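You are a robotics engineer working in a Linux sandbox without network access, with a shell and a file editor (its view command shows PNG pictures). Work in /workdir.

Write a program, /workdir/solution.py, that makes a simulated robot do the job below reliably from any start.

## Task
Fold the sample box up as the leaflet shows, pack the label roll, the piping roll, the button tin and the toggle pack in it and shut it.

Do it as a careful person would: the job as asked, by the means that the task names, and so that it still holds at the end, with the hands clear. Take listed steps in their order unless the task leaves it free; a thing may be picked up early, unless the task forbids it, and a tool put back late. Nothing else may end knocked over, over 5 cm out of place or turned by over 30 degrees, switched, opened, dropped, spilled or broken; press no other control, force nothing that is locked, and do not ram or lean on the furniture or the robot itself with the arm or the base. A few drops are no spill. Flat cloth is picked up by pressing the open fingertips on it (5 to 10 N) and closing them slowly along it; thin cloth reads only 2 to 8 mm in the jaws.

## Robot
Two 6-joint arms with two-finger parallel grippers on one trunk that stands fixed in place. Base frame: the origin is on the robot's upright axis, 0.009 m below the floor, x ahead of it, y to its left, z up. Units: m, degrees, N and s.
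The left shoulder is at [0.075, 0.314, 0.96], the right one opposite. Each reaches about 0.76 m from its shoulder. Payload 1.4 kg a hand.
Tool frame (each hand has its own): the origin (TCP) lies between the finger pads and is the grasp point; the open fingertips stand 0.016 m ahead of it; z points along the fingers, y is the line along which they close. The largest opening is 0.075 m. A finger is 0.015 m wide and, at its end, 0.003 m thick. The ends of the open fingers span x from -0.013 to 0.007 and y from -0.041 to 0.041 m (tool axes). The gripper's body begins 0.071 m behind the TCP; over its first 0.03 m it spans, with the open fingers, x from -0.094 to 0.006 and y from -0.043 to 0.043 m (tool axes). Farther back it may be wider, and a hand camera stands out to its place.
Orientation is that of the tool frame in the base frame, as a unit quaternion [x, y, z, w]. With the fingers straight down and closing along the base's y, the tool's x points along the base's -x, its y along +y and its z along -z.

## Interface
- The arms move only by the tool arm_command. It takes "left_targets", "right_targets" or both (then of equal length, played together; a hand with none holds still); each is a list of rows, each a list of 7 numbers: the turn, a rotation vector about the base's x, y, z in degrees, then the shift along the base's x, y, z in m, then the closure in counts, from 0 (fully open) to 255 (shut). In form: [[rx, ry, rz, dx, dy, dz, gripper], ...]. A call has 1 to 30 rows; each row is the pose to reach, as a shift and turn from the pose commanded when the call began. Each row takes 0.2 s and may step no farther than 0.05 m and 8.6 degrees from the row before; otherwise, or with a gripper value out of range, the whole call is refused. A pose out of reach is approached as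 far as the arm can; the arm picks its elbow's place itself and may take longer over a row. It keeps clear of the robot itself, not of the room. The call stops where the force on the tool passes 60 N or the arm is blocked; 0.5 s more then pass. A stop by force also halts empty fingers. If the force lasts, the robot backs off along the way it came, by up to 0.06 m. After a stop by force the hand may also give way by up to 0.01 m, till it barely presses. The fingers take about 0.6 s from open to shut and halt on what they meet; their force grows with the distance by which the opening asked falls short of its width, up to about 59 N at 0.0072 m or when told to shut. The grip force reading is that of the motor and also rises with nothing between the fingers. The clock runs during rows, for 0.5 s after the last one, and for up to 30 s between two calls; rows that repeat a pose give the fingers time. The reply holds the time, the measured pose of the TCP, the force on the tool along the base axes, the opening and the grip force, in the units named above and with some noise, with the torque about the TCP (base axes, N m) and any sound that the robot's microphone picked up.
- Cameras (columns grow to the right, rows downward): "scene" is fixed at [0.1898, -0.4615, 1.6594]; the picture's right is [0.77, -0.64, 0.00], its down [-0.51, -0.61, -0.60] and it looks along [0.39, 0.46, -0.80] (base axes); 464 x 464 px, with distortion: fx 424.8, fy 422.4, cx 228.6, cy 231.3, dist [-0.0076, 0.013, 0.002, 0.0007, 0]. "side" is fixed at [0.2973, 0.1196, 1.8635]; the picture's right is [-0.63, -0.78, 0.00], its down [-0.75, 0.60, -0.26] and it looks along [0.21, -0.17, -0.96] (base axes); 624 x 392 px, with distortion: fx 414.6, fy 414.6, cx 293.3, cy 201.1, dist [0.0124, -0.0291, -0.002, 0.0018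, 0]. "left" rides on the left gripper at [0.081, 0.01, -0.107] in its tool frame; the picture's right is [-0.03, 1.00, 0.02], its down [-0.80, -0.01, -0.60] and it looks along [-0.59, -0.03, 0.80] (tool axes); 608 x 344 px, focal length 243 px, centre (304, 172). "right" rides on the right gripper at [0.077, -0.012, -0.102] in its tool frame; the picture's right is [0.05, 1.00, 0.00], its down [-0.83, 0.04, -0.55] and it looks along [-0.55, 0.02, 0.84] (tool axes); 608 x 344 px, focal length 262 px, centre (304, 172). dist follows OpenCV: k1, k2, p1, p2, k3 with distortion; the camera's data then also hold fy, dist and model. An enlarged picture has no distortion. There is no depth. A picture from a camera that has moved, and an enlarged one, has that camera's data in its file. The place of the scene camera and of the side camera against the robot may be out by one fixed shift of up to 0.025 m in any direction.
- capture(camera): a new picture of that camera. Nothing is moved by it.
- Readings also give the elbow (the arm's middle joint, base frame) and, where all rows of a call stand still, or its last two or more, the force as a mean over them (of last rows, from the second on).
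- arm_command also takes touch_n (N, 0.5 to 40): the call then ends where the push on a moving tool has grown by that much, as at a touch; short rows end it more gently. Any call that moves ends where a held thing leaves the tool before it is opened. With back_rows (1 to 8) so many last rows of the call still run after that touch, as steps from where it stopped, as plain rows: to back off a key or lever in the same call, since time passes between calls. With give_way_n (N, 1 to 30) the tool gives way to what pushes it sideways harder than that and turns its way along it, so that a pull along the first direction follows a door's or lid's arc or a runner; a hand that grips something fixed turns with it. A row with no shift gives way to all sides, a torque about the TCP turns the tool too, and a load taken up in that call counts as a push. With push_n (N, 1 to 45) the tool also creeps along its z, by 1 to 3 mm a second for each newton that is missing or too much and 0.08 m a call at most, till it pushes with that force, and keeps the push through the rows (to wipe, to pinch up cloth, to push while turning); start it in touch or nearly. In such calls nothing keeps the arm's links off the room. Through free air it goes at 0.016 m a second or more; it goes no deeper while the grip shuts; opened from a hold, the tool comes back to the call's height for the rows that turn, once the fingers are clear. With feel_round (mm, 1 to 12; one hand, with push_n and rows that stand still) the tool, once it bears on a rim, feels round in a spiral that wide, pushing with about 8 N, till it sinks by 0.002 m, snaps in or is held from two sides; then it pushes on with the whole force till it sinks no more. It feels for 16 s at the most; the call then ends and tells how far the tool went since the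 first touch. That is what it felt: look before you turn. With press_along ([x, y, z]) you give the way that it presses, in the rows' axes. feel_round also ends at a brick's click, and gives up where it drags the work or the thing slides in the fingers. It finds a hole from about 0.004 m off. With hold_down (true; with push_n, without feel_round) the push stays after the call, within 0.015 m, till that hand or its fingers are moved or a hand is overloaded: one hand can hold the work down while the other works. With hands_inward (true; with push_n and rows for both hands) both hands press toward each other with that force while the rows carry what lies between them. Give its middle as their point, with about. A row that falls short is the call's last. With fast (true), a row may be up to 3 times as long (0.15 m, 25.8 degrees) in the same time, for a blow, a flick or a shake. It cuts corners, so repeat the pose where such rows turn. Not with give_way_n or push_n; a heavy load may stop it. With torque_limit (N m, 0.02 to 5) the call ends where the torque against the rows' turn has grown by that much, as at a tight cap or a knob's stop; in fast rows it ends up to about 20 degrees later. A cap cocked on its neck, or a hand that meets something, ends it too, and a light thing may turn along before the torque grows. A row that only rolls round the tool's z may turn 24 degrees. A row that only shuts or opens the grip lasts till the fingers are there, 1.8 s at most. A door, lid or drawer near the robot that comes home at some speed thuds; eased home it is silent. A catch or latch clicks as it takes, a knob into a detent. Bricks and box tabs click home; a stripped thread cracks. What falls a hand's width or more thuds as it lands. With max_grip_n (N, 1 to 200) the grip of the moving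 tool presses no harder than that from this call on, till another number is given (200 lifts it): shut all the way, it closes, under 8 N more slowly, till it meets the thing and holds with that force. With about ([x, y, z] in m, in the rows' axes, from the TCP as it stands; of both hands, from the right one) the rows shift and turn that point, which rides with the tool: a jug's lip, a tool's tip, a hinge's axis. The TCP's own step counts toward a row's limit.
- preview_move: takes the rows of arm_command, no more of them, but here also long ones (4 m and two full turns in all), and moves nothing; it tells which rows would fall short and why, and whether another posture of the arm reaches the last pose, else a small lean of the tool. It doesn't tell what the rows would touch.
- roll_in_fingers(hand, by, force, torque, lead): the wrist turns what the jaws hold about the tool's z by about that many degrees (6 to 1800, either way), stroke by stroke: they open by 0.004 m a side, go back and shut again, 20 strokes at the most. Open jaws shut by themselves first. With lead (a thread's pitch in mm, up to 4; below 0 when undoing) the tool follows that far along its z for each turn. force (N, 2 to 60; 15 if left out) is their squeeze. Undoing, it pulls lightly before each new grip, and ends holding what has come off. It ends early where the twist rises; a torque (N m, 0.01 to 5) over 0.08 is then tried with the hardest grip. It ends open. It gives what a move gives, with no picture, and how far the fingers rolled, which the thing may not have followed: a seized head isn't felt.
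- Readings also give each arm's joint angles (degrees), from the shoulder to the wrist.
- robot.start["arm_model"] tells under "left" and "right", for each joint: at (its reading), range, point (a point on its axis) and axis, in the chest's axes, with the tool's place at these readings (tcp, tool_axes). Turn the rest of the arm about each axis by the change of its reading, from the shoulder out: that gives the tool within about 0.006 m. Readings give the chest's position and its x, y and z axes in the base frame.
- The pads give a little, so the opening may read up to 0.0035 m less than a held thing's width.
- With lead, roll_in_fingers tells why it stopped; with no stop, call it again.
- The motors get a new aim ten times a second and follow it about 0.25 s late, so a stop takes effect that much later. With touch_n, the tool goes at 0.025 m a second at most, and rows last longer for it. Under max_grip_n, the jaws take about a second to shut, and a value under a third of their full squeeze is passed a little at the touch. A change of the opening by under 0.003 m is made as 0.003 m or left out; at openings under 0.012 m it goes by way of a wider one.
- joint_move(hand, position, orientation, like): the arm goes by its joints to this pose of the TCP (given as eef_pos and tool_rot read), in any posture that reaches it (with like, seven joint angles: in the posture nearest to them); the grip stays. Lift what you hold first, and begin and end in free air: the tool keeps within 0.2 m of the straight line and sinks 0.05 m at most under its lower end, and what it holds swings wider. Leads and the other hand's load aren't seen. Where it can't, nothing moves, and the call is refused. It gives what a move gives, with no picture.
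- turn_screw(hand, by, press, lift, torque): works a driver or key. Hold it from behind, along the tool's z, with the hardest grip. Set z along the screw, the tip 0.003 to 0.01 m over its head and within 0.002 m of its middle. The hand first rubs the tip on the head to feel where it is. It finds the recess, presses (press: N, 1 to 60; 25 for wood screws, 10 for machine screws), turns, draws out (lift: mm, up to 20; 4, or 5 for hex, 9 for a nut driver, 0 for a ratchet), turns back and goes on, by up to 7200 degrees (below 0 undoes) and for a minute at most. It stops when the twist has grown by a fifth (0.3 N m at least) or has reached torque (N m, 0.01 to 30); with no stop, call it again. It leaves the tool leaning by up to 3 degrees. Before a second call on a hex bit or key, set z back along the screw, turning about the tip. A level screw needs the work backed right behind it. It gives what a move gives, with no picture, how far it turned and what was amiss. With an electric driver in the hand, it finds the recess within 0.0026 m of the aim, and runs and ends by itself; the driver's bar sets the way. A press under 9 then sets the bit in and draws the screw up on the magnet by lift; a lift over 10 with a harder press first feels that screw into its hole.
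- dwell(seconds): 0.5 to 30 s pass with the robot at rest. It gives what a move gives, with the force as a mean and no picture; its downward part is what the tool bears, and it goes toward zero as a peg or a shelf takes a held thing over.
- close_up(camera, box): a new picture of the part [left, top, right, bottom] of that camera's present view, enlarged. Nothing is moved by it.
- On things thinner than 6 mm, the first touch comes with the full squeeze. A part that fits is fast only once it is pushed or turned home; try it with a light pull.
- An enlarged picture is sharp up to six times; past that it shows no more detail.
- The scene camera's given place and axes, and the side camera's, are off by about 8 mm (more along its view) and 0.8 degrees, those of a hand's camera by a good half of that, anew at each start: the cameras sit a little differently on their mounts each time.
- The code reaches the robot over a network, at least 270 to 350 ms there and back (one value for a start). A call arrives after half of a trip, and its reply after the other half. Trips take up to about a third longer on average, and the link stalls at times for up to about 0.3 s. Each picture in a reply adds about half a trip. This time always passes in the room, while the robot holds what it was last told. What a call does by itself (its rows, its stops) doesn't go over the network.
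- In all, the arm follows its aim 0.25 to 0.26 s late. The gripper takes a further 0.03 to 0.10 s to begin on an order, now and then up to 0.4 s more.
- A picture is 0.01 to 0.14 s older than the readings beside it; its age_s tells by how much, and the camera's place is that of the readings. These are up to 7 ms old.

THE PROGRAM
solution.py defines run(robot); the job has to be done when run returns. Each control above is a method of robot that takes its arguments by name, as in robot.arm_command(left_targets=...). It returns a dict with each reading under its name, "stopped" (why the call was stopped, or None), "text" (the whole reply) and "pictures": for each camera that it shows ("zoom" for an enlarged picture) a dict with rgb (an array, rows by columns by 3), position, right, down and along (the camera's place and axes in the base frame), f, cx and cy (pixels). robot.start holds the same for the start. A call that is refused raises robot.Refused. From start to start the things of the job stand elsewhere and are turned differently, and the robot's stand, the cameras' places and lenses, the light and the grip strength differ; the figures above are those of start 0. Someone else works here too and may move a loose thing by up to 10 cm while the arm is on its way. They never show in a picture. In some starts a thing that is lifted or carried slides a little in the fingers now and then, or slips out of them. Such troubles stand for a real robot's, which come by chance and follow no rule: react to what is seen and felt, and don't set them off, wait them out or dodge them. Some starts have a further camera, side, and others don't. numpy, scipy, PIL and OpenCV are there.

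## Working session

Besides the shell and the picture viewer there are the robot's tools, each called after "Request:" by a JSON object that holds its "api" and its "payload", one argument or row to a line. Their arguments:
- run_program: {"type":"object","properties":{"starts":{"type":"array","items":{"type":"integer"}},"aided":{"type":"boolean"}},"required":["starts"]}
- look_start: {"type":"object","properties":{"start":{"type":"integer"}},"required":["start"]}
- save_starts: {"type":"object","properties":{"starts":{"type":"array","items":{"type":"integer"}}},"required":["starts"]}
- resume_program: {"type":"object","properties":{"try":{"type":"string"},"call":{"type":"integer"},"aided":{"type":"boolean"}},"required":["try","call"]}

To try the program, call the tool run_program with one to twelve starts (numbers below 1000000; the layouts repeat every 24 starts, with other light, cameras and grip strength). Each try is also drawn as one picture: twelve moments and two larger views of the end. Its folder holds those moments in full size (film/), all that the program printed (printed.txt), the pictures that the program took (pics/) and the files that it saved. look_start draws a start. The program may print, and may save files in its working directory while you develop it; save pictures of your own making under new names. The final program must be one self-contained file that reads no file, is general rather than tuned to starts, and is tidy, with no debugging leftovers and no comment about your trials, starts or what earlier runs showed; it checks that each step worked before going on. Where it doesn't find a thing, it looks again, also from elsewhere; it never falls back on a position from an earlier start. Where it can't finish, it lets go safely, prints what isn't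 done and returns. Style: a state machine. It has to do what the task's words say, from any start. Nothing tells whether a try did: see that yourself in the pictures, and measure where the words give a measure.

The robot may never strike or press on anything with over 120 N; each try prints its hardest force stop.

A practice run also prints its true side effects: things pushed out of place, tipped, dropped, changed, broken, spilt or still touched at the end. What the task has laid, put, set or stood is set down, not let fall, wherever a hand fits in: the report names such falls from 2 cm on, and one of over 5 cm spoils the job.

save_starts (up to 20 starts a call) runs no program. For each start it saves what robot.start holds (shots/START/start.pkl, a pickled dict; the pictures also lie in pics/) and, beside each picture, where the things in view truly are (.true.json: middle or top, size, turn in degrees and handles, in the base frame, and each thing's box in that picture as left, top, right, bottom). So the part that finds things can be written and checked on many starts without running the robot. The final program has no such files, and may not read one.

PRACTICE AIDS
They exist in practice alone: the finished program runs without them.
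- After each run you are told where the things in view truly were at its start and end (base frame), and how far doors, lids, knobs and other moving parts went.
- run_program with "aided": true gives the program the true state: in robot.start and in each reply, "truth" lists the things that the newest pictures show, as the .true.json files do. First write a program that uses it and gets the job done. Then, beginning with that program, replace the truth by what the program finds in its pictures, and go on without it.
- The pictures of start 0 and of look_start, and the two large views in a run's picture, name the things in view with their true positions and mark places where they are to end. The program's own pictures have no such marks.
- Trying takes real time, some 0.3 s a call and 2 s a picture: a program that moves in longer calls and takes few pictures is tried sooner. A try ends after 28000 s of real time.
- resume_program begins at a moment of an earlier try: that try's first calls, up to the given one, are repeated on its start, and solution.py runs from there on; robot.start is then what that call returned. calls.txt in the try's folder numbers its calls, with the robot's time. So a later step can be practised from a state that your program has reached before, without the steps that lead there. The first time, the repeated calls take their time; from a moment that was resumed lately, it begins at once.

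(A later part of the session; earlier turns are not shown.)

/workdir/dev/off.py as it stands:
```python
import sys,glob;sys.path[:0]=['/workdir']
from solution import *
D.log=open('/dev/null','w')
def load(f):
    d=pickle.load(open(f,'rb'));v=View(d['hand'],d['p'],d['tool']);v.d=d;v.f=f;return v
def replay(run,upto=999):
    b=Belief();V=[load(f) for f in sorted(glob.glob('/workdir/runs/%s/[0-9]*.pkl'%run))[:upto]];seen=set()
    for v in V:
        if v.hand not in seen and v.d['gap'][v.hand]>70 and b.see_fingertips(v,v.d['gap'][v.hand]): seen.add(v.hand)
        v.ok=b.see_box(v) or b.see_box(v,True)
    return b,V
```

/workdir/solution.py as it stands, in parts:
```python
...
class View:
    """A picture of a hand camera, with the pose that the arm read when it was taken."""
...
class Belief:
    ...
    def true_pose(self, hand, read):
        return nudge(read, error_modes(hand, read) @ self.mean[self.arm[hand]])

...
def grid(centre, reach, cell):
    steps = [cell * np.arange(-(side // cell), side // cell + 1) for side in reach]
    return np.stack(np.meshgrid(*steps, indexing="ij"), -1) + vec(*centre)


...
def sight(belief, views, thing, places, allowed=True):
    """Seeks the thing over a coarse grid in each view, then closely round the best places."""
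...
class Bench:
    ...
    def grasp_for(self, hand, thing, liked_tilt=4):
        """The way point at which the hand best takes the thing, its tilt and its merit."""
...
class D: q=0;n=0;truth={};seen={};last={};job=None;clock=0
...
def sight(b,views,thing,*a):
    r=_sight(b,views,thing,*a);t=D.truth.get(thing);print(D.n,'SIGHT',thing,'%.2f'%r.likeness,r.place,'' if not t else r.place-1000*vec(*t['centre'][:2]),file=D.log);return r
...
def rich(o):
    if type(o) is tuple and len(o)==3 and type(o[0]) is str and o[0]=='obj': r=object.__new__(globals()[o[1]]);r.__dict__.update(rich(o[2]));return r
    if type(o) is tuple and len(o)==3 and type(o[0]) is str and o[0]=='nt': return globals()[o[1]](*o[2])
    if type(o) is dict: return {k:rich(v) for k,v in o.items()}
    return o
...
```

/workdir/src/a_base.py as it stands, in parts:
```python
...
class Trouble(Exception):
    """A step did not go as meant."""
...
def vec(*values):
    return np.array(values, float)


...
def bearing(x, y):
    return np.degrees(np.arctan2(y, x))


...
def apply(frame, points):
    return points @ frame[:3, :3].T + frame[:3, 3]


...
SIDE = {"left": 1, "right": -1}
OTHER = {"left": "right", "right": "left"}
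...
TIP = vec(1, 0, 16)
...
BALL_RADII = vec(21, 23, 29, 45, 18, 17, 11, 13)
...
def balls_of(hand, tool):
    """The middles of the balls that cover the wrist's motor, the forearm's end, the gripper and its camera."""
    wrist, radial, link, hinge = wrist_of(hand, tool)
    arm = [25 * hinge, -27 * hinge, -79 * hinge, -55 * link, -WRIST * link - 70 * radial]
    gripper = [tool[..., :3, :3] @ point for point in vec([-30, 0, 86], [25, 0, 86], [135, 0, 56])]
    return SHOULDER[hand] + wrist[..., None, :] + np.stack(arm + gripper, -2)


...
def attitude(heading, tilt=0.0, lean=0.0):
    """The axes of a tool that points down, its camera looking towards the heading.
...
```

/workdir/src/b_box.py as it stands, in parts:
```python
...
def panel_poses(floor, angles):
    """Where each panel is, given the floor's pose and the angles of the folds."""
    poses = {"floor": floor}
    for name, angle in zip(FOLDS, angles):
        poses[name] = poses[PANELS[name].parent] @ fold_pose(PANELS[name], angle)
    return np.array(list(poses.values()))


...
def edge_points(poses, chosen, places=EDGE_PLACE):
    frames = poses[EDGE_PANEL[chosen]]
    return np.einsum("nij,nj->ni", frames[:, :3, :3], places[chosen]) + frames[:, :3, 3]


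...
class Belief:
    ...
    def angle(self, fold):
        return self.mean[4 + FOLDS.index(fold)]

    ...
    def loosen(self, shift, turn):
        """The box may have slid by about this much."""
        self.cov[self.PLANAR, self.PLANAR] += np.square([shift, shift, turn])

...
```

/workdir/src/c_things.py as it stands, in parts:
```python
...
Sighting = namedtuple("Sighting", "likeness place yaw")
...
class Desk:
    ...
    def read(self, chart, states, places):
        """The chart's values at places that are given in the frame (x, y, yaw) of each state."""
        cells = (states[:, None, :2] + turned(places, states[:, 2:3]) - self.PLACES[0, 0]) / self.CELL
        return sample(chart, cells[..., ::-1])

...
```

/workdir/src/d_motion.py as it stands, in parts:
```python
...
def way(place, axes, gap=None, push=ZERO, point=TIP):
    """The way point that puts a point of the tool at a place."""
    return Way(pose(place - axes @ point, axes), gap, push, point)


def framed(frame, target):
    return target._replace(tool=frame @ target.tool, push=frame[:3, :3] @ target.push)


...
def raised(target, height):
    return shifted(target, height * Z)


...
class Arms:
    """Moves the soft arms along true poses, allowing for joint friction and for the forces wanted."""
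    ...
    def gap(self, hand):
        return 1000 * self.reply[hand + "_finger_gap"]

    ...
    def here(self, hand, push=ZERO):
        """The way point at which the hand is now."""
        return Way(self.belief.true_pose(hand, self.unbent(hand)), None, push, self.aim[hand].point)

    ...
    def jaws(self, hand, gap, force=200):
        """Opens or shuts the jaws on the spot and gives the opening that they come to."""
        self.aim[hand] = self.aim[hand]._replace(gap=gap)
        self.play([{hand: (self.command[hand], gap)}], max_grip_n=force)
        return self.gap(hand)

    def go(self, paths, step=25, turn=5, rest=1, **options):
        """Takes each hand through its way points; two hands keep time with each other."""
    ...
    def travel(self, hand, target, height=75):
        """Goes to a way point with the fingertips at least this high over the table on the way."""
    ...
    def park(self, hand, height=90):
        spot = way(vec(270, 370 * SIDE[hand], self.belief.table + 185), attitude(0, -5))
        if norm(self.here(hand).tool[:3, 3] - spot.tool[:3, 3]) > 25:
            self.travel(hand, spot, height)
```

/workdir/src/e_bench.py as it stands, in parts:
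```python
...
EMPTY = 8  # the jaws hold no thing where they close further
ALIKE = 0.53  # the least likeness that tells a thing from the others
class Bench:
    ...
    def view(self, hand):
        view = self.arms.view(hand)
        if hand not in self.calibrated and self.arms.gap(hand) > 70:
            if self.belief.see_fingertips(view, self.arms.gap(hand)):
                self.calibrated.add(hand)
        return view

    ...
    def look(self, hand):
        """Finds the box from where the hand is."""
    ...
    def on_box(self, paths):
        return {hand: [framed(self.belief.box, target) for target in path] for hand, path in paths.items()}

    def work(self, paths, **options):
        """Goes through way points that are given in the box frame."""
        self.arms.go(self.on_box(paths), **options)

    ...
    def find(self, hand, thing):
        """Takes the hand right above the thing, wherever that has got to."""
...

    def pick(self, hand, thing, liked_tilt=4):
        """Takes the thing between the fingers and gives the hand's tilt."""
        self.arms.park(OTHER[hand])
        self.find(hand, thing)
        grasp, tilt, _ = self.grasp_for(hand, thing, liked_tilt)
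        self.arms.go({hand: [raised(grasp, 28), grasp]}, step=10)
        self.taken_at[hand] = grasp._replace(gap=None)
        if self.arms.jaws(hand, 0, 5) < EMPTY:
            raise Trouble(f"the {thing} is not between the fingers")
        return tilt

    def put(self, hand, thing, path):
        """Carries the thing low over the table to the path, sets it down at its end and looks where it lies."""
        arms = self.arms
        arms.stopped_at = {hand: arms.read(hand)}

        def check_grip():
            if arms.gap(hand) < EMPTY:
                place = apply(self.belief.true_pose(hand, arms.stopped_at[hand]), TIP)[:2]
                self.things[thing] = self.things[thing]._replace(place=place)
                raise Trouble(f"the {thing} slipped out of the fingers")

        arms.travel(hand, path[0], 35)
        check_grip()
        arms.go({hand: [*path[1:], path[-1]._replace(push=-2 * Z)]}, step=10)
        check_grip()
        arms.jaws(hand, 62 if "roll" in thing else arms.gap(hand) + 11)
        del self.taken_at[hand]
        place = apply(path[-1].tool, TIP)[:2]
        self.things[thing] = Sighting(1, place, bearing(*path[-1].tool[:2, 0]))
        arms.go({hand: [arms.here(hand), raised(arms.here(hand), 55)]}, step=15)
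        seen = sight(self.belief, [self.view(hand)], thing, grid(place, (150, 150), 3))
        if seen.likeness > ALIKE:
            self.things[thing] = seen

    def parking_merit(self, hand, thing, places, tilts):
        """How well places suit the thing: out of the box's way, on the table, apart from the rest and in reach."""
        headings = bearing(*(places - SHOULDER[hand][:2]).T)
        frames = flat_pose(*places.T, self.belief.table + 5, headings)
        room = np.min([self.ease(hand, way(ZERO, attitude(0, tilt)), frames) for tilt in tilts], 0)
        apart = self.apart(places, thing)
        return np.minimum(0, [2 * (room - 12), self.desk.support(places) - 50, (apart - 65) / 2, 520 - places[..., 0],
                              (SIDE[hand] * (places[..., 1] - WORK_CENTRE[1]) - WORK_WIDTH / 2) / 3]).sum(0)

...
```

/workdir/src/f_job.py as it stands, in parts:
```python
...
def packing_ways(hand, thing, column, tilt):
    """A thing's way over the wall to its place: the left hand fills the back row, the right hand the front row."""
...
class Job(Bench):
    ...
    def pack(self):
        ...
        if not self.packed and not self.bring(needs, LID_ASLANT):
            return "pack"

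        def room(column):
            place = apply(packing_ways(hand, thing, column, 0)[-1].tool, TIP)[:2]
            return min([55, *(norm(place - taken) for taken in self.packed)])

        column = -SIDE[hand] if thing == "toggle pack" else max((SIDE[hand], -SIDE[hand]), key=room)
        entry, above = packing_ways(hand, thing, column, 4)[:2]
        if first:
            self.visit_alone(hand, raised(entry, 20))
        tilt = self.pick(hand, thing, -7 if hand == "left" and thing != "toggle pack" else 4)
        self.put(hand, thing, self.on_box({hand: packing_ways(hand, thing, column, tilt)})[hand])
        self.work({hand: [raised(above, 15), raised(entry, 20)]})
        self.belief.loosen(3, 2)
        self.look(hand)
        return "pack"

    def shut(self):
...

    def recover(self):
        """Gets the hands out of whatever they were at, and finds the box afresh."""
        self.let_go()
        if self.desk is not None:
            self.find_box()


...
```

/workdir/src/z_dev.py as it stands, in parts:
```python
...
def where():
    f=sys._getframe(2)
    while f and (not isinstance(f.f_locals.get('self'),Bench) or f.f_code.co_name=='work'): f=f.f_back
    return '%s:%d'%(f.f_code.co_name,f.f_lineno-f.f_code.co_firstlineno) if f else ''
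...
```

```bash
cd /workdir && sed -n 25,50p src/e_bench.py && cat src/c_things.py && cat src/z_dev.py
```

```text
        return view

    def view_from(self, hand, x, y, height, heading, tilt, lean=0):
        """A view from a place that is given for the left hand, and mirrored for the right one."""
        side = SIDE[hand]
        self.arms.travel(hand, way(vec(x, side * y, self.belief.table + height),
                                   attitude(side * heading, tilt, side * lean), 0 if hand in self.calibrated else WIDE))
        return self.view(hand)

    def look_round(self):
        """Finds the box, the table's edges, the leaflet's stand and the things."""
        arms, belief, views, found = self.arms, self.belief, [], 0
        for hand in sorted(SIDE, key=lambda hand: -SIDE[hand] * arms.read(hand)[1, 3]):
            arms.park(hand)
        for hand in SIDE:
            for spot in ((290, 130, 190, -15, -8), (400, 150, 110, -30, 20, -30), (370, 80, 110, 0, 25, 25)):
                views.append(self.view_from(hand, *spot))
                found += found and belief.see_box(views[-1]) or belief.see_box(views[-1], search=True)
            for spot in ((410, 280, 170, -90, -15), (350, 200, 170, 65, -10), (270, 370, 185, 0, -12)):
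                views.append(self.view_from(hand, *spot))
                found += found and belief.see_box(views[-1])
        if found < 6:
            self.belief = arms.belief = Belief()
            self.calibrated.clear()
            raise Trouble("the box is not to be seen")
        self.desk = Desk(belief, views)
# ------------------------------------------------------------------------------ the table's things

THINGS = ("label roll", "piping roll", "button tin", "toggle pack")
THING_HEIGHT, THING_RADIUS, TABLE_HALF_WIDTH = 20, 35, 615
Sighting = namedtuple("Sighting", "likeness place yaw")


def grid(centre, reach, cell):
    steps = [cell * np.arange(-(side // cell), side // cell + 1) for side in reach]
    return np.stack(np.meshgrid(*steps, indexing="ij"), -1) + vec(*centre)


def turned(places, yaw):
    x, y = np.moveaxis(places, -1, 0)
    return np.stack([x * cos(yaw) - y * sin(yaw), x * sin(yaw) + y * cos(yaw)], -1)


def outside_box(places, half):
    """How far places lie outside a box round the origin; negative inside."""
    over = abs(places) - half
    return norm(np.maximum(over, 0), axis=-1) + np.minimum(over.max(-1), 0)


def plan(belief, view, places, height):
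    """The view's colours at a grid of places this high over the table; NaN where it does not show them."""
    points = apply(inv(belief.camera(view)), np.insert(places, 2, belief.table + height, -1))
    pixels = view.pixels(points).astype(np.float32)
    black = view.dark & (view.colour[..., 1] < 1.2 * view.colour[..., 0])
    parts = cv2.connectedComponents(black.astype(np.uint8))[1]
    gripper = cv2.dilate(np.isin(parts, parts[-3][parts[-3] > 0]).astype(np.uint8), np.ones((7, 7)))
    colours = cv2.remap(view.colour, pixels[..., 0], pixels[..., 1], cv2.INTER_LINEAR)
    colours[~view.shows(pixels) | (points[..., 2] < 20) | (sample(gripper, pixels, 0) > 0)] = np.nan
    return colours


def looks_of(thing, step):
    """The ways that a thing may look: its yaw, how much narrower a grip has left it, and how bright it is."""
    if thing == "toggle pack":
        return product(range(0, 360, step), [1], [1])
    shapes = [(0, 1), *((yaw, 0.62) for yaw in range(0, 180, step + 15) if "roll" in thing)]
    return [(*shape, light) for shape in shapes for light in ((0.8, 0.93, 1.06) if thing == "label roll" else (1,))]


def portrait(thing, places, foot, narrowed, light):
    """A thing's colours at the level of its top, and which of the places belong to it or lie close round it.

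    Its long side lies along x; its foot shows shifted against its top.
    """
    def beyond(at):
        return outside_box(at, (30, 20.5)) if thing == "toggle pack" else norm(at / (1, narrowed), axis=-1) - 25.5

    rim, white = beyond(places), (0.9, 0.88, 0.94)
    wall = np.min([beyond(places - part * foot) for part in np.linspace(0, 1, 6)], 0)
    layers = {
        "label roll": [(wall, (0.72, 0.71, 0.7)), (rim, (0.9, 0.86, 0.89)), (rim + 14.5, (0.8, 0.66, 0.58)),
                       (rim + 18, (0.94, 0.9, 0.98))],
        "piping roll": [(wall, (0.6, 0.3, 0.18)), (rim, (0.9, 0.48, 0.29)), (rim + 18.5, white)],
        "button tin": [(wall, (0.55, 0.55, 0.55)), (rim, white), (rim + 2, (0.47, 0.58, 0.92))],
        "toggle pack": [(wall, (0.2, 0.33, 0.27)), (outside_box(places + (0, 14), (23, 3.5)), (0.65, 0.72, 0.72)),
                        (outside_box(places - (0, 5), (27, 12.5)), white)],
    }[thing]
    colours = np.interp(wall, [0, 12], [0.72, 0.88])[..., None] * np.ones(3)
    for outside, colour in layers:
        colours += np.clip(0.5 - outside / 3, 0, 1)[..., None] * (light * vec(*colour) - colours)
    return colours, wall < 10


def tones(colours):
    return np.sqrt(colours) @ vec([0.3, 2, 0], [0.3, -2, -2], [0.3, 0, 2])


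def best_match(belief, view, thing, places, foot=ZERO[:2], allowed=True):
    """The place of the grid at which the view looks most like the thing."""
    cell = places[1, 0, 0] - places[0, 0, 0]
    seen = tones(np.nan_to_num(plan(belief, view, places, THING_HEIGHT), nan=0.8)).astype(np.float32)
    sightings = []
    for yaw, *look in looks_of(thing, round(3 * cell ** 2)):
        colours, mask = portrait(thing, turned(grid((0, 0), (48, 48), cell), -yaw), turned(foot, -yaw), *look)
        weights, drawn = mask / mask.sum(), tones(colours) - tones(colours[mask]).mean(0)
        common = sum(cv2.filter2D(seen[..., tone], -1, drawn[..., tone] * weights) for tone in range(3))
        spread = cv2.filter2D((seen ** 2).sum(2), -1, weights) - (cv2.filter2D(seen, -1, weights) ** 2).sum(2)
        likeness = allowed * 2 * common / (spread + (drawn[mask] ** 2).sum(1).mean())
        best = np.unravel_index(likeness.argmax(), likeness.shape)
        sightings.append(Sighting(likeness[best], places[best], yaw))
    return max(sightings, key=lambda sighting: sighting.likeness)


def sight(belief, views, thing, places, allowed=True):
    """Seeks the thing over a coarse grid in each view, then closely round the best places."""
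    near, sightings = grid((0, 0), (80, 80), 1), []
    rough = {view: best_match(belief, view, thing, places, allowed=allowed) for view in views}
    for view in sorted(views, key=lambda view: rough[view].likeness)[-3:]:
        camera, place = belief.camera(view)[:3, 3], rough[view].place
        foot = (camera[:2] - place) * THING_HEIGHT / (camera[2] - belief.table)
        sightings.append(best_match(belief, view, thing, place + near, foot, norm(near, axis=-1) < 36))
    return max(sightings, key=lambda sighting: sighting.likeness)


def optimise(score, centre, spread, count=400, rounds=8):
    """A state that scores highly, found by drawing ever closer round the best ones so far."""
    random = np.random.default_rng(0)
    states = centre + spread * random.uniform(-1, 1, (10 * count, len(centre)))
    for shrink in 0.25 * 0.6 ** np.arange(rounds):
        best = states[np.argsort(score(states))[-count // 10:]]
        states = np.r_[best, best.repeat(10, 0) + shrink * spread * random.normal(size=(count, len(centre)))]
    return best[-1]


class Desk:
    """The table's edges and the leaflet's stand, as some views show them."""

    CELL = 5
    PLACES = grid((550, 0), (500, 850), CELL)

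    def __init__(self, belief, views):
        def chart(feature, height):
            total = seen = 0
            for view in views:
                values = feature(np.log(plan(belief, view, self.PLACES, height)))
                rays = np.insert(self.PLACES, 2, belief.table, -1) - belief.camera(view)[:3, 3]
                weight = np.isfinite(values) * unit(rays)[..., 2] ** 4
                total, seen = total + weight * np.nan_to_num(values), seen + weight
            return cv2.blur(total / (seen + 1e-3), (3, 3))

        def brown(logs):
            return np.clip(logs @ vec(2, -1, -1) / 0.25 - 1, -1, 1)

        def pale_green(logs):
            return np.where(brown(logs) > 0, np.nan, np.clip((logs @ vec(-1, 2.3, -1) + 0.08) / 0.05, -1, 1))

        def changing(logs):
            slopes = np.concatenate(np.gradient(logs, axis=(0, 1)), -1)
            return np.where(brown(logs) > 0, np.nan, np.minimum(norm(slopes, axis=-1) / 0.06, 1))

        self.stand = self.find_stand({height: chart(brown, height) for height in (0, 45, 90)})
        self.table = self.find_table(chart(pale_green, 0), chart(changing, 0))

    def read(self, chart, states, places):
        """The chart's values at places that are given in the frame (x, y, yaw) of each state."""
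        cells = (states[:, None, :2] + turned(places, states[:, 2:3]) - self.PLACES[0, 0]) / self.CELL
        return sample(chart, cells[..., ::-1])

    def find_stand(self, charts):
        """The middle of the stand's front edge and its direction, from the two large pictures on the leaflet."""
        pictures, paper = [-130, -103, -76, 75, 97, 120], [-185, -165, -35, 0, 35, 160, 185]

        def score(states):
            return sum(weight * self.read(charts[height], states, vec(*[(x, height / 2) for x in row])).mean(1)
                       for weight, height, row in ((3, 45, pictures), (-1, 45, paper), (-1, 0, pictures),
                                                   (-1, 90, pictures)))

        return optimise(score, vec(700, 0, -90), vec(250, 700, 45), 3000)

    def find_table(self, colour, change):
        """The middle of the table's front edge and its direction: the top is of one colour, which ends there."""
        def along_edges(chart, states, depths):
            ends = vec(*product(TABLE_HALF_WIDTH - depths, range(30, 300, 30)))
            places = np.r_[vec(*product(range(-570, 571, 30), depths)), ends, ends * [-1, 1]]
            return self.read(chart, states, places).mean(1)

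        def score(states):
            depths = vec(8, 18, 30, 50)
            return (along_edges(colour, states, depths) - along_edges(colour, states, -depths)
                    + 2 * along_edges(change, states, vec(0)) - 2 * along_edges(change, states, depths + 8))

        return optimise(score, vec(230, 0, -90), vec(130, 250, 30))

    def support(self, places):
        """How far places lie within the table's edges."""
        return -outside_box(turned(places - self.table[:2], -self.table[2]) - (0, 400), (TABLE_HALF_WIDTH, 400))

    def clearance(self, places):
        """How far places lie from the foot of the stand."""
        return outside_box(turned(places - self.stand[:2], -self.stand[2]) - (0, 200), (210, 200))


import sys,pickle,time
from PIL import Image
np.set_printoptions(precision=1,suppress=True,linewidth=220)
class D: q=0;n=0;truth={};seen={};last={};job=None;clock=0
def short(n): return ''.join(w[0] for w in n.split())
def note(r):
    D.seen={t['name'].replace('sample box ','').replace('lid flap','flap').replace('lid wing','wing'):t for t in r.get('truth',[])};D.truth.update(D.seen);D.clock=r.get('clock',D.clock)
def true_box():
    T=D.seen if 'sample box' in D.seen else D.truth
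    if 'sample box' not in T: return None
    a=[(0,0)];b=[T['sample box']['centre'][:2]]
    for n in('left side','right side','front wall','back wall'):
        if n in T: a.append(PANELS[n].hinge[:2]);b.append(T[n]['pivot'][:2])
    a=np.array(a)@[1,1j];b=np.array(b)@[1,1j]*1000;k=np.sum((b-b.mean())*np.conj(a-a.mean()))+3000*np.exp(1j*np.radians(T['sample box']['yaw']));k/=abs(k);c=b.mean()-k*a.mean()
    return vec(c.real,c.imag,T['sample box']['centre'][2]*1000,np.degrees(np.angle(k)))
def changes():
    out=[]
    for n,t in sorted(D.seen.items()):
        if 'now' in t and abs(t['now']-D.last.get(n,0))>1.4: out.append('%s=%.0f'%(short(n),t['now']));D.last[n]=t['now']
    b=true_box()
    if b is not None:
        b=np.r_[b,D.truth['sample box'].get('tilt',0)]
        if abs(b-D.last.get('box',0)).max()>1.9: out.append('box%s'%np.round(b).astype(int));D.last['box']=b
    return ' '.join(out)
def where():
    f=sys._getframe(2)
    while f and (not isinstance(f.f_locals.get('self'),Bench) or f.f_code.co_name=='work'): f=f.f_back
    return '%s:%d'%(f.f_code.co_name,f.f_lineno-f.f_code.co_firstlineno) if f else ''
_call=Arms.call
def call(self,control,**k):
    D.n+=1;r=_call(self,control,**k);note(r)
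    if control=='capture':
        p=r['pictures'][k['camera']]
        pickle.dump(dict(p=p,hand=k['camera'],tool=self.read(k['camera']) if k['camera'] in SIDE else None,gap={h:self.gap(h) for h in SIDE},truth=D.truth,box=true_box(),mean=self.belief.mean,cov=self.belief.cov),open('%03d.pkl'%D.n,'wb'));Image.fromarray(p['rgb']).save('%03d.png'%D.n);return r
    ex=[l[:170] for l in r['text'].split('\n') if not l.startswith(('left_','right_','chest','clock','left joints','right joints','stops so far','stopped'))]
    hs=[]
    for h in SIDE:
        if h+'_targets' in k:
            B=self.belief.box;pt=self.aim[h].point.copy();pt[1]=np.sign(pt[1])*self.gap(h)/2;p=apply(inv(B)@self.here(h).tool,pt)
            if where()[:9]=='tip_front' and pt[1]>5: hs.append(str(np.round(apply(inv(B)@self.here(h).tool,pt*[1,-1,1])).astype(int)))
            if p[2]<100: hs.append('%s%s g%.0f/%.0f'%(h[0],np.round(p).astype(int),self.gap(h),r[h+'_finger_force'])+(' F%s'%np.round(B[:3,:3].T@self.aim[h].push).astype(int) if norm(self.aim[h].push)>.5 else ''))
    print(D.n,where(),*hs,'|',changes(),*([str(r['stopped']).replace('stopped in ','').replace('the held thing ','')[:70]] if r['stopped'] else []),*ex,file=D.log)
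    return r
Arms.call=call
_refine=OutlineFit.refine
def refine(self,s):
    r=_refine(self,s);D.q=max(D.q,r[0]);return r
OutlineFit.refine=refine
_see=Belief.see_box
def see(self,view,search=False):
    D.q=0;t=time.process_time();tip=lambda:apply(inv(self.box)@self.true_pose(view.hand,view.tool),TIP);a=tip();ok=_see(self,view,search);b=true_box()
    e=['%s%+.0f'%(short(n),self.angle(n)-D.seen[n]['now']) for n in FOLDS if n in D.seen and abs(self.angle(n)-D.seen[n]['now'])>2.5]
    if b is None: e=['%s=%.0f'%(short(n),self.angle(n)) for n in FOLDS if abs(self.angle(n)-D.last.get(n,0))>2];D.last.update({n:self.angle(n) for n in FOLDS if abs(self.angle(n)-D.last.get(n,0))>2})
    print(D.n,'SEE' if ok else 'MISS',view.hand[0],'search'*search,'q%.2f'%D.q,'moved',np.round(tip()-a).astype(int),'err' if b is not None else 'box',np.round(self.mean[:4] if b is None else wrap(self.mean[:4]-b)).astype(int),*e,file=D.log);return ok
Belief.see_box=see
_tips=Belief.see_fingertips
def tips(self,view,gap):
    ok=_tips(self,view,gap);print(D.n,'TIPS',ok,self.mean[self.mount[view.hand]],file=D.log);return ok
Belief.see_fingertips=tips
_sight=sight
def sight(b,views,thing,*a):
    r=_sight(b,views,thing,*a);t=D.truth.get(thing);print(D.n,'SIGHT',thing,'%.2f'%r.likeness,r.place,'' if not t else r.place-1000*vec(*t['centre'][:2]),file=D.log);return r
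_bring=Bench.bring
def bring(self,needs,usual):
    r=_bring(self,needs,usual);print(D.n,'BRING',r,self.belief.mean[[0,1,3]].round(),*[h[0]+str([int(self.ease(h,t,self.belief.box)) for t in ts]).replace(' ','') for h,ts in needs.items() if h in SIDE],'all %.0f'%self.ease_of(needs),'crowd %.0f'%self.crowding(self.belief.mean[[0,1,3]]),file=D.log);return r
Bench.bring=bring
_crease=Job.crease
def crease(self,hand,stance,furthest):
    f=stance[0];a=self.belief.angle(f);print(D.n,'STROKE',hand,*stance,'%.0f'%a,file=D.log);_crease(self,hand,stance,furthest)
    D.idle=0 if self.belief.angle(f)>max(a+2,8) else getattr(D,'idle',0)+1
    if D.idle>=CFG.get('idle',4): raise KeyError('no progress')
Job.crease=crease
def plain(o):
    if isinstance(o,(Job,Belief,Arms,Desk)): return ('obj',type(o).__name__,{k:plain(v) for k,v in o.__dict__.items() if k!='robot' and not(k=='belief' and isinstance(o,Arms))})
    if isinstance(o,(Way,Sighting)): return ('nt',type(o).__name__,list(o))
    if type(o) is dict: return {k:plain(v) for k,v in o.items()}
    return o
def rich(o):
    if type(o) is tuple and len(o)==3 and type(o[0]) is str and o[0]=='obj': r=object.__new__(globals()[o[1]]);r.__dict__.update(rich(o[2]));return r
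    if type(o) is tuple and len(o)==3 and type(o[0]) is str and o[0]=='nt': return globals()[o[1]](*o[2])
    if type(o) is dict: return {k:rich(v) for k,v in o.items()}
    return o
def run(robot):
    import traceback
    D.log=open('log.txt','w',1);cfg=dict(CFG);state=cfg.get('state','survey');job=Job(robot)
    if robot.start['clock']>0:
        j,state,D.n,D.truth,D.last=min((pickle.load(open('/workdir/runs/'+f,'rb')) for f in cfg['resume'].split()),key=lambda s:abs(rich(s[0]).arms.reply['clock']-robot.start['clock'])+1000*sum(norm(vec(*rich(s[0]).arms.reply[h+'_eef_pos'])-robot.start[h+'_eef_pos']) for h in SIDE if h+'_eef_pos' in robot.start));j=rich(j);job.arms.__dict__.update(j.__dict__.pop('arms').__dict__);job.__dict__.update(j.__dict__);job.arms.belief=job.belief;job.arms.reply=robot.start;state=cfg.get('state',state)
    note(robot.start);D.job=job;fails=0;upset=cfg.get('upset',False)
    for tick in range(cfg.get('ticks',150)):
        pickle.dump((plain(job),state,D.n,D.truth,D.last),open('state%d'%D.n,'wb'));print('==',state,D.n,'t%.0f'%D.clock,file=D.log)
        if state is None or state==cfg.get('until'): break
        try:
            if upset: job.recover()
            upset=False;state=getattr(job,state)()
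        except (Trouble,robot.Refused) as e:
            print('TROUBLE',e,file=D.log);fails+=1;upset=True
            if fails>cfg.get('fails',0): break
        except Exception: traceback.print_exc(file=D.log);break
    else: pickle.dump((plain(job),state,D.n,D.truth,D.last),open('state%d'%D.n,'wb'));print('== end',state,D.n,file=D.log)
    if state is None: job.let_go()
def snap(job,name,centre=ZERO):
    r=job.arms.robot;ims=[]
    for cam in('scene','side'):
        try: p=r.capture(camera=cam)['pictures'][cam]
        except Exception: continue
        d=apply(job.belief.box,centre)/1000-p['position'];u,v=[p['f']*(d@p[k])/(d@p['along'])+p[c] for k,c in(('right','cx'),('down','cy'))]
        ims.append(cv2.resize(r.close_up(camera=cam,box=[int(u-55),int(v-55),int(u+55),int(v+55)])['pictures']['zoom']['rgb'],(608,608)));D.n+=2
    top=np.hstack((ims*2)[:2]);D.n+=2
    Image.fromarray(np.vstack([top,np.hstack([r.capture(camera=h)['pictures'][h]['rgb'] for h in SIDE])])).save(name+'.png')
```

```bash
cd /workdir && W=200 ./rg 093 0 425 462 | head -70; cat dev/dry.py; cat sm rg build
```

```text
425 push_lid:9 l[2 75 74] g0/45 F[0 -1 0] | bw=90 l=8 rbe=90
426 push_lid:9 l[2 68 72] g0/46 F[0 -1 1] | lbe=91 l=23
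428 raise_back:15 l[-3 126 51] g0/45 | bw=46 lbe=90 l=10
431 SEE r q0.92 m[0 -1 0] e[4 3 0 1] iw+5
432 SEE l q0.98 m[0 0 -1] e[4 4 -1 1] iw+5
435 SEE r q0.99 m[0 -1 0] e[4 5 0 2] iw+5
438 carry:30 r[87 -38 29] g2/25 F[0 0 -1] | box[397 -3 750 -51 0]
439 release:1 r[87 -41 27] g40/0 F[0 0 -1]
441 SEE r q0.98 m[-1 -4 0] e[3 8 0 2] iw+5
441 BRING False [401. 5. -50.] l[21,13,16,16,21,23,23,21,38,24,27,27] r[37,19,22,23,37,18,22,22,28,28,29,29] all 14 crowd 0
441 BRING True [401. 5. -50.] l[21,13,16,16,21,23,23,21,38,24,27,27] r[37,19,22,23,37,18,22,22,28,28,29,29] all 14 crowd 0
444 SEE l q1.00 m[0 -1 0] e[3 8 0 2] iw+5
445 find:4 l[-267 239 49] g75/0 | bw=40 box[398 -1 750 -53 0]
446 SIGHT button tin 0.75 [415.7 359. ] [-5.3 9. ]
450 put:13 l[33 34 5] g46/7 F[0 0 -2]
451 put:15 l[34 33 7] g57/0 F[0 0 -2]
453 SIGHT button tin 0.74 [440.4 -3.6] [0.4 7.4]
455 SEE l q0.99 m[0 -6 0] e[4 9 0 2] iw+5 bw+5
456 find:4 l[-227 321 48] g75/0 | bw=36 l=8 box[406 12 750 -60 0]
457 SIGHT toggle pack 0.71 [514.5 379.2] [-4.5 9.2]
460 put:11 l[-148 21 57] g0/3 | box[356 -103 750 -42 0]

# offline dry run of the job from a dumped state with an ideal robot and no vision: python3 dev/dry.py run/stateN [state] [ticks]
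import sys;sys.path[:0]=['/workdir/dev']
from off import *
import solution as S
class Fake:
    Refused=KeyError
    def __init__(s,a): s.a=a;s.T={h:a.read(h) for h in SIDE};s.g={h:75 for h in SIDE};s.rows=0
    def r(s):
        d=dict(text='heard: click, click',stopped=None,clock=s.rows*.2)
        for h in SIDE: d.update({h+'_eef_pos':s.T[h][:3,3]/1000,h+'_tool_rot':Rotation.from_matrix(s.T[h][:3,:3]).as_quat(),h+'_finger_gap':s.g[h]/1000,h+'_finger_force':0})
        return d
    def arm_command(s,**k):
        w=S.where()
        for h in SIDE:
            if h+'_targets' in k: s.T[h]=s.a.aim[h].tool;s.g[h]=max(s.a.aim[h].gap,45 if w[:3] in('pic','put','cre') else 10 if w[:10]=='fold_front' else 3);n=len(k[h+'_targets'])
        s.rows+=n+3;return s.r()
    def dwell(s,seconds): s.rows+=5*seconds;return s.r()
def dry(f,state=None,ticks=80):
    j,st,*_=pickle.load(open('/workdir/runs/'+f,'rb'));j=rich(j);j.__dict__.setdefault('packed',[]);j.__dict__.setdefault('taken_at',{});j.arms.belief=j.belief;j.arms.robot=Fake(j.arms);st=state or st;out=[]
    def look(s,h): s.belief.cov*=.01
    Bench.look=look;Bench.view=lambda s,h:None;S.sight=lambda b,v,t,p:Sighting(1,p.mean((0,1)),0);Bench.find=lambda s,h,t:s.arms.travel(h,raised(s.grasp_for(h,t)[0],50))
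    for i in range(ticks):
        p=j.belief.mean[[0,1,3]].copy()
        try: n=getattr(j,st)()
        except Trouble as e:
            import traceback;out.append('TROUBLE %s %s'%(e,[f'{t.name}:{t.lineno}' for t in traceback.extract_tb(e.__traceback__)[1:-2]]));break
        q=j.belief.mean[[0,1,3]]
        if norm(p-q)>1: out.append('%s%s'%(st[-9:],np.round([*q[:2],wrap(q[2])]).astype(int)))
        st=n
        if st is None: break
    print(f,*out,st,'t%.0f'%D.clock);return j
if __name__=='__main__':
    D.log=open('/tmp/dry%s.log'%(sys.argv[1][9:] if 'dry' in sys.argv[1] else ''),'w');dry(sys.argv[1],*sys.argv[2:3])
#!/usr/bin/env python3
# ./sm NNN : one short summary per start of that run
import sys,glob,re
for f in sorted(glob.glob('/workdir/runs/%s*/log.txt'%sys.argv[1]),key=lambda f:int(re.search(r'start(\d+)',f)[1])):
    out=[];last=None;st=None;L=open(f).read().split('\n')
    for l in L:
        w=l.split()
        if not w: continue
        if w[0]=='==' and w[1]!=st: st=w[1];out.append('|%s@%s'%(st.replace('fold_',''),w[2]))
        elif 'STROKE' in l:
            k=w[2][0]+':'+''.join(x[0] for x in w[3:-3])+w[-2]
            out.append(w[-1] if k==last else k+' '+w[-1]);last=k
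        elif w[0]=='TROUBLE': out.append('!(%s)'%l[8:60].replace('the ',''))
        elif 'MISS' in l: out.append('miss'+w[0])
        elif 'Error' in l: out.append(l[:80])
        elif 'blocked' in l or 'force on' in l or 'leant' in l or 'left the' in l or 'thud' in l: out.append('stop'+w[0])
    print(f.split('/')[3],*out,[l for l in L if l.startswith('==')][-1].split()[-1])
#!/bin/sh
# ./rg run start from to
N=3000 ./lg runs/$1_start$2 all | awk -v a=$3 -v b=$4 '($1+0>=a && $1+0<=b)' | sed 's/ moved / m/;s/ err / e/' | cut -c1-${W:-140} | head -${M:-60}; echo
#!/bin/sh
# ./build final | ./build "dict-args e.g. resume='054_start2/state26',ticks=3,until='x',fails=0,state='y'"
cd /workdir; cat src/[a-f]_*.py > solution.py; [ "$1" = final ] || { cat src/z_dev.py src/z_exp.py; echo "CFG=dict($1)"; } >> solution.py; python3 -m py_compile solution.py
```

```bash
cd /workdir && awk '$1>=444' runs/093_start0/log.txt | grep -E '^(44[4-9]|45[0-9]|46[0-9]) ' | cut -c1-220; tail -5 runs/093_start0/calls.txt | cut -c1-200; python3 - <<'E'
import pickle
d=pickle.load(open('/workdir/runs/093_start0/457.pkl','rb'))
for k in ('toggle pack','button tin','label roll','piping roll'): print(k,{a:b for a,b in d['truth'][k].items() if a!='name'})
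E
```

```text
444 SEE l  q1.00 moved [ 0 -1  0] err [3 8 0 2] iw+5 lfe-3
445 find:4 l[-267  239   49] g75/0 | bw=40 box[398  -1 750 -53   0]
446 SIGHT button tin 0.75 [415.7 359. ] [-5.3  9. ]
447 pick:5 l[-266  234    1] g75/0 | 
448 pick:7 l[-264  234    0] g46/7 | 
449 put:11 l[-146   21   57] g46/7 | 
450 put:13 l[33 34  5] g46/7 F[ 0  0 -2] | 
451 put:15 l[34 33  7] g57/0 F[ 0  0 -2] | 
452 put:19 l[32 32 58] g57/0 | 
453 SIGHT button tin 0.74 [440.4  -3.6] [0.4 7.4]
454 pack:27 l[-146   22   79] g57/0 | 
455 SEE l  q0.99 moved [ 0 -6  0] err [4 9 0 2] iw+5 bw+5 lfe-3
456 find:4 l[-227  321   48] g75/0 | bw=36 l=8 box[406  12 750 -60   0]
457 SIGHT toggle pack 0.71 [514.5 379.2] [-4.5  9.2]
458 pick:5 l[-223  316    0] g75/0 | 
459 pick:7 l[-222  315    0] g55/4 | 
460 put:11 l[-148   21   57] g0/3 | box[ 356 -103  750  -42    0]
456 1374.5 s arm_command
457 1374.8 s capture
458 1380.3 s arm_command
459 1386.2 s arm_command
460 1390.5 s arm_command
toggle pack {'centre': [0.519, 0.37, 0.76], 'size': [0.06, 0.04, 0.022], 'yaw': 10.0, 'tilt': 0, 'foot_top_z': [0.749, 0.77]}
button tin {'centre': [0.445, -0.003, 0.762], 'size': [0.047, 0.047, 0.022], 'yaw': -87.0, 'tilt': 0, 'foot_top_z': [0.752, 0.773]}
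label roll {'centre': [0.503, -0.408, 0.758], 'corners': [[0.526, -0.405, 0.749], [0.487, -0.393, 0.768], [0.48, -0.411, 0.749], [0.519, -0.423, 0.768]], 'top_z': 0.768}
piping roll {'centre': [0.477, -0.31, 0.759], 'corners': [[0.494, -0.294, 0.749], [0.454, -0.299, 0.759], [0.46, -0.329, 0.749], [0.499, -0.32, 0.749]], 'top_z': 0.769}
```

View /workdir/runs/093_start0/457.png

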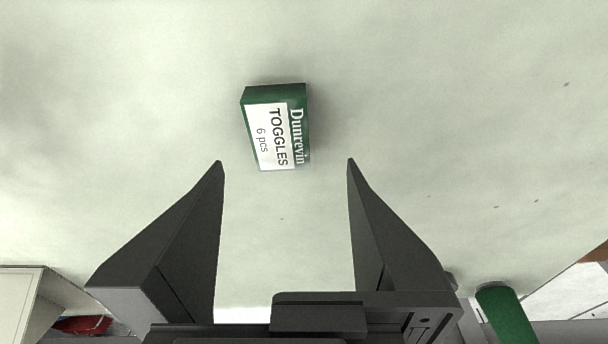

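```bash
cd /workdir && cat dev/off.py | head -30; cat > /tmp/t1.py <<'E'
import sys;sys.path[:0]=['/workdir/dev']
from off import *
import solution as S
j,st,*_=pickle.load(open('/workdir/runs/093_start0/state455','rb'));j=rich(j)
d=pickle.load(open('/workdir/runs/093_start0/457.pkl','rb'))
D.log=sys.stdout
v=View('left',d['p'],d['tool'])
s=S.sight(j.belief,[v],'toggle pack',grid(j.things['toggle pack'].place,(150,150),3));print(s,j.things['toggle pack'])
j.things['toggle pack']=s
g=j.grasp_for('left','toggle pack');print(g,j.belief.table,j.belief.mean[:4])
print(j.belief.true_pose('left',d['tool']))
E
python3 /tmp/t1.py; ls runs/093_start0 | head -30; ls runs/093_start0/film
```

```text
import sys,glob;sys.path[:0]=['/workdir']
from solution import *
D.log=open('/dev/null','w')
def load(f):
    d=pickle.load(open(f,'rb'));v=View(d['hand'],d['p'],d['tool']);v.d=d;v.f=f;return v
def replay(run,upto=999):
    b=Belief();V=[load(f) for f in sorted(glob.glob('/workdir/runs/%s/[0-9]*.pkl'%run))[:upto]];seen=set()
    for v in V:
        if v.hand not in seen and v.d['gap'][v.hand]>70 and b.see_fingertips(v,v.d['gap'][v.hand]): seen.add(v.hand)
        v.ok=b.see_box(v) or b.see_box(v,True)
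    return b,V
0 SIGHT toggle pack 0.71 [514.5 379.2] 
Sighting(likeness=np.float64(0.7143455723258025), place=array([514.5, 379.2]), yaw=192) Sighting(likeness=np.float64(0.764575114174786), place=array([515.5, 382.2]), yaw=189)
(Way(tool=array([[ -1. ,  -0.2,   0.1, 513.3],
       [ -0.2,   1. ,   0. , 379. ],
       [ -0.1,   0. ,  -1. , 769.5],
       [  0. ,   0. ,   0. ,   1. ]]), gap=75, push=array([0., 0., 0.]), point=array([ 1.,  0., 16.])), 8, np.float64(12.613835037774995)) 748.4879117385353 [403.2   7.  750.  -51.3]
[[ -1.   -0.2   0.1 510.2]
 [ -0.2   1.    0.  384.4]
 [ -0.1   0.   -1.  814.1]
 [  0.    0.    0.    1. ]]
235.pkl
235.png
240.pkl
240.png
283.pkl
283.png
286.pkl
286.png
292.pkl
292.png
294.pkl
294.png
301.pkl
301.png
308.pkl
308.png
315.pkl
315.png
318.pkl
318.png
324.pkl
324.png
326.pkl
326.png
333.pkl
333.png
335.pkl
335.png
341.pkl
341.png
00_738s.png
01_779s.png
02_821s.png
03_867s.png
04_913s.png
05_963s.png
06_1073s.png
07_1132s.png
08_1193s.png
09_1258s.png
10_1326s.png
11_1391s.png
```

```bash
cd /workdir && python3 - <<'E'
import re
p='src/e_bench.py';s=open(p).read()
a=s.index('    def pick(self');b=s.index('    def parking_merit')
s=s[:a]+'''    def pick(self, hand, thing, liked_tilt=4):
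        """Takes the thing, with the fingertips just clear of the table, and gives the hand's tilt."""
        arms, widest = self.arms, 46 if thing == "toggle pack" else 53
        arms.park(OTHER[hand])
        self.find(hand, thing)
        grasp, tilt, _ = self.grasp_for(hand, thing, liked_tilt)
        arms.go({hand: [raised(grasp, 28), raised(grasp, -3)]}, step=10)
        self.taken_at[hand] = grasp._replace(gap=None)
        for rise in (5, 3, 3):
            if arms.gap(hand) > widest:
                arms.go({hand: [raised(arms.here(hand), rise)]})
                arms.jaws(hand, 0, 5)
        if not EMPTY < arms.gap(hand) <= widest:
            raise Trouble(f"the {thing} is not between the fingers")
        return tilt

    def check_grip(self, hand, thing):
        if self.arms.gap(hand) < EMPTY:
            place = apply(self.belief.true_pose(hand, self.arms.stopped_at[hand]), TIP)[:2]
            self.things[thing] = self.things[thing]._replace(place=place)
            raise Trouble(f"the {thing} slipped out of the fingers")

    def convey(self, hand, thing, target):
        """Carries the thing low over the table to a way point."""
        self.arms.stopped_at = {hand: self.arms.read(hand)}
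        self.arms.travel(hand, target, 38)
        self.check_grip(hand, thing)

    def put(self, hand, thing, path):
        """Sets the thing down at the end of the path and looks where it lies."""
        arms = self.arms
        self.convey(hand, thing, path[0])
        arms.go({hand: [*path[1:], path[-1]._replace(push=-2 * Z)]}, step=10)
        self.check_grip(hand, thing)
        arms.jaws(hand, 62 if "roll" in thing else arms.gap(hand) + 11)
        del self.taken_at[hand]
        place = apply(path[-1].tool, TIP)[:2]
        self.things[thing] = Sighting(1, place, bearing(*path[-1].tool[:2, 0]))
        arms.go({hand: [arms.here(hand), raised(arms.here(hand), 55)]}, step=15)
        seen = sight(self.belief, [self.view(hand)], thing, grid(place, (150, 150), 3))
        if seen.likeness > ALIKE:
            self.things[thing] = seen

'''+s[b:]
open(p,'w').write(s)
p='src/f_job.py';s=open(p).read()
a=s.index('        entry, above = packing_ways(hand, thing, column, 4)[:2]');b=s.index('        self.belief.loosen(3, 2)\n        self.look(hand)\n        return "pack"')
s=s[:a]+'''        self.pack_thing(hand, thing, column)
        return "pack"
'''+s[b+len('        self.belief.loosen(3, 2)\n        self.look(hand)\n        return "pack"\n'):]
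s=s.replace('''    def recover(self):''','''    def pack_thing(self, hand, thing, column):
        """Takes a thing to its place in the box, going there and back close by the shoulder to clear the lid."""
        arms, belief = self.arms, self.belief
        bypass = way(vec(290, 300 * SIDE[hand], belief.table + 45), attitude(0, -5))
        tilt = self.pick(hand, thing, -7 if hand == "left" and thing != "toggle pack" else 4)
        path = packing_ways(hand, thing, column, tilt)
        for target in (bypass, framed(belief.box, path[0])):
            self.convey(hand, thing, target)
        belief.loosen(3, 2)
        self.look(hand)
        self.put(hand, thing, self.on_box({hand: path})[hand])
        self.work({hand: [raised(path[1], 15), raised(path[0], 20)]})
        belief.loosen(3, 2)
        self.look(hand)
        arms.travel(hand, raised(bypass, 30))

    def recover(self):''')
open(p,'w').write(s)
# dry run: clearance from the raised lid
p='dev/dry.py';s=open(p).read()
s=s.replace("def dry(f","""_go=Arms.commands_for
HP=np.concatenate([np.linspace(a,b,8) for s_ in(1,-1) for a,b in[((0,41*s_,16),(-55,43*s_,-37)),((-55,43*s_,-37),(-95,45*s_,-55)),((6,41*s_,16),(6,43*s_,-70)),((-95,45*s_,-55),(-95,0,-55)),((-95,45*s_,-55),(-95,45*s_,-110)),((100,22*s_,-95),(0,22*s_,-110)),((100,22*s_,-95),(100,0,-125))]])
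CL={}
def cf(s,hand,aims):
    b=s.belief
    if b.angle('back wall')>30:
        w=S.where();P=edge_points(panel_poses(b.box,b.mean[4:]),slice(None));P=P[P[:,2]>b.table+55]
        for a in aims:
            Q=np.r_[apply(b.true_pose(hand,a.tool),HP*[1,1,1])];d=min(norm(P[:,None]-Q,axis=-1).min(),(norm(P[:,None]-balls_of(hand,a.tool),axis=-1)-BALL_RADII).min())
            CL[hand[0]+':'+w]=min(CL.get(hand[0]+':'+w,99),d)
    return _go(s,hand,aims)
Arms.commands_for=cf
def dry(f""").replace("w[:3] in('pic','put','cre')","w[:3] in('pic','put','cre','con')").replace("'t%.0f'%D.clock);","'t%.0f'%D.clock,*['%s=%.0f'%c for c in CL.items() if c[1]<35 and c[0][2:5] not in('pus','shu','rai')]);")
open(p,'w').write(s)
E
./build "ticks=1" && python3 dev/dry.py 093_start0/state441
```

```text
093_start0/state441 shut[392 -49   1] None t204 l:convey:3=23 l:put:4=20 l:put:10=20 l:pack_thing:14=31 r:put:4=25 r:put:10=27
```

```bash
cd /workdir && ./build "ticks=200,fails=3,idle=5"
```

```text
(no output)
```

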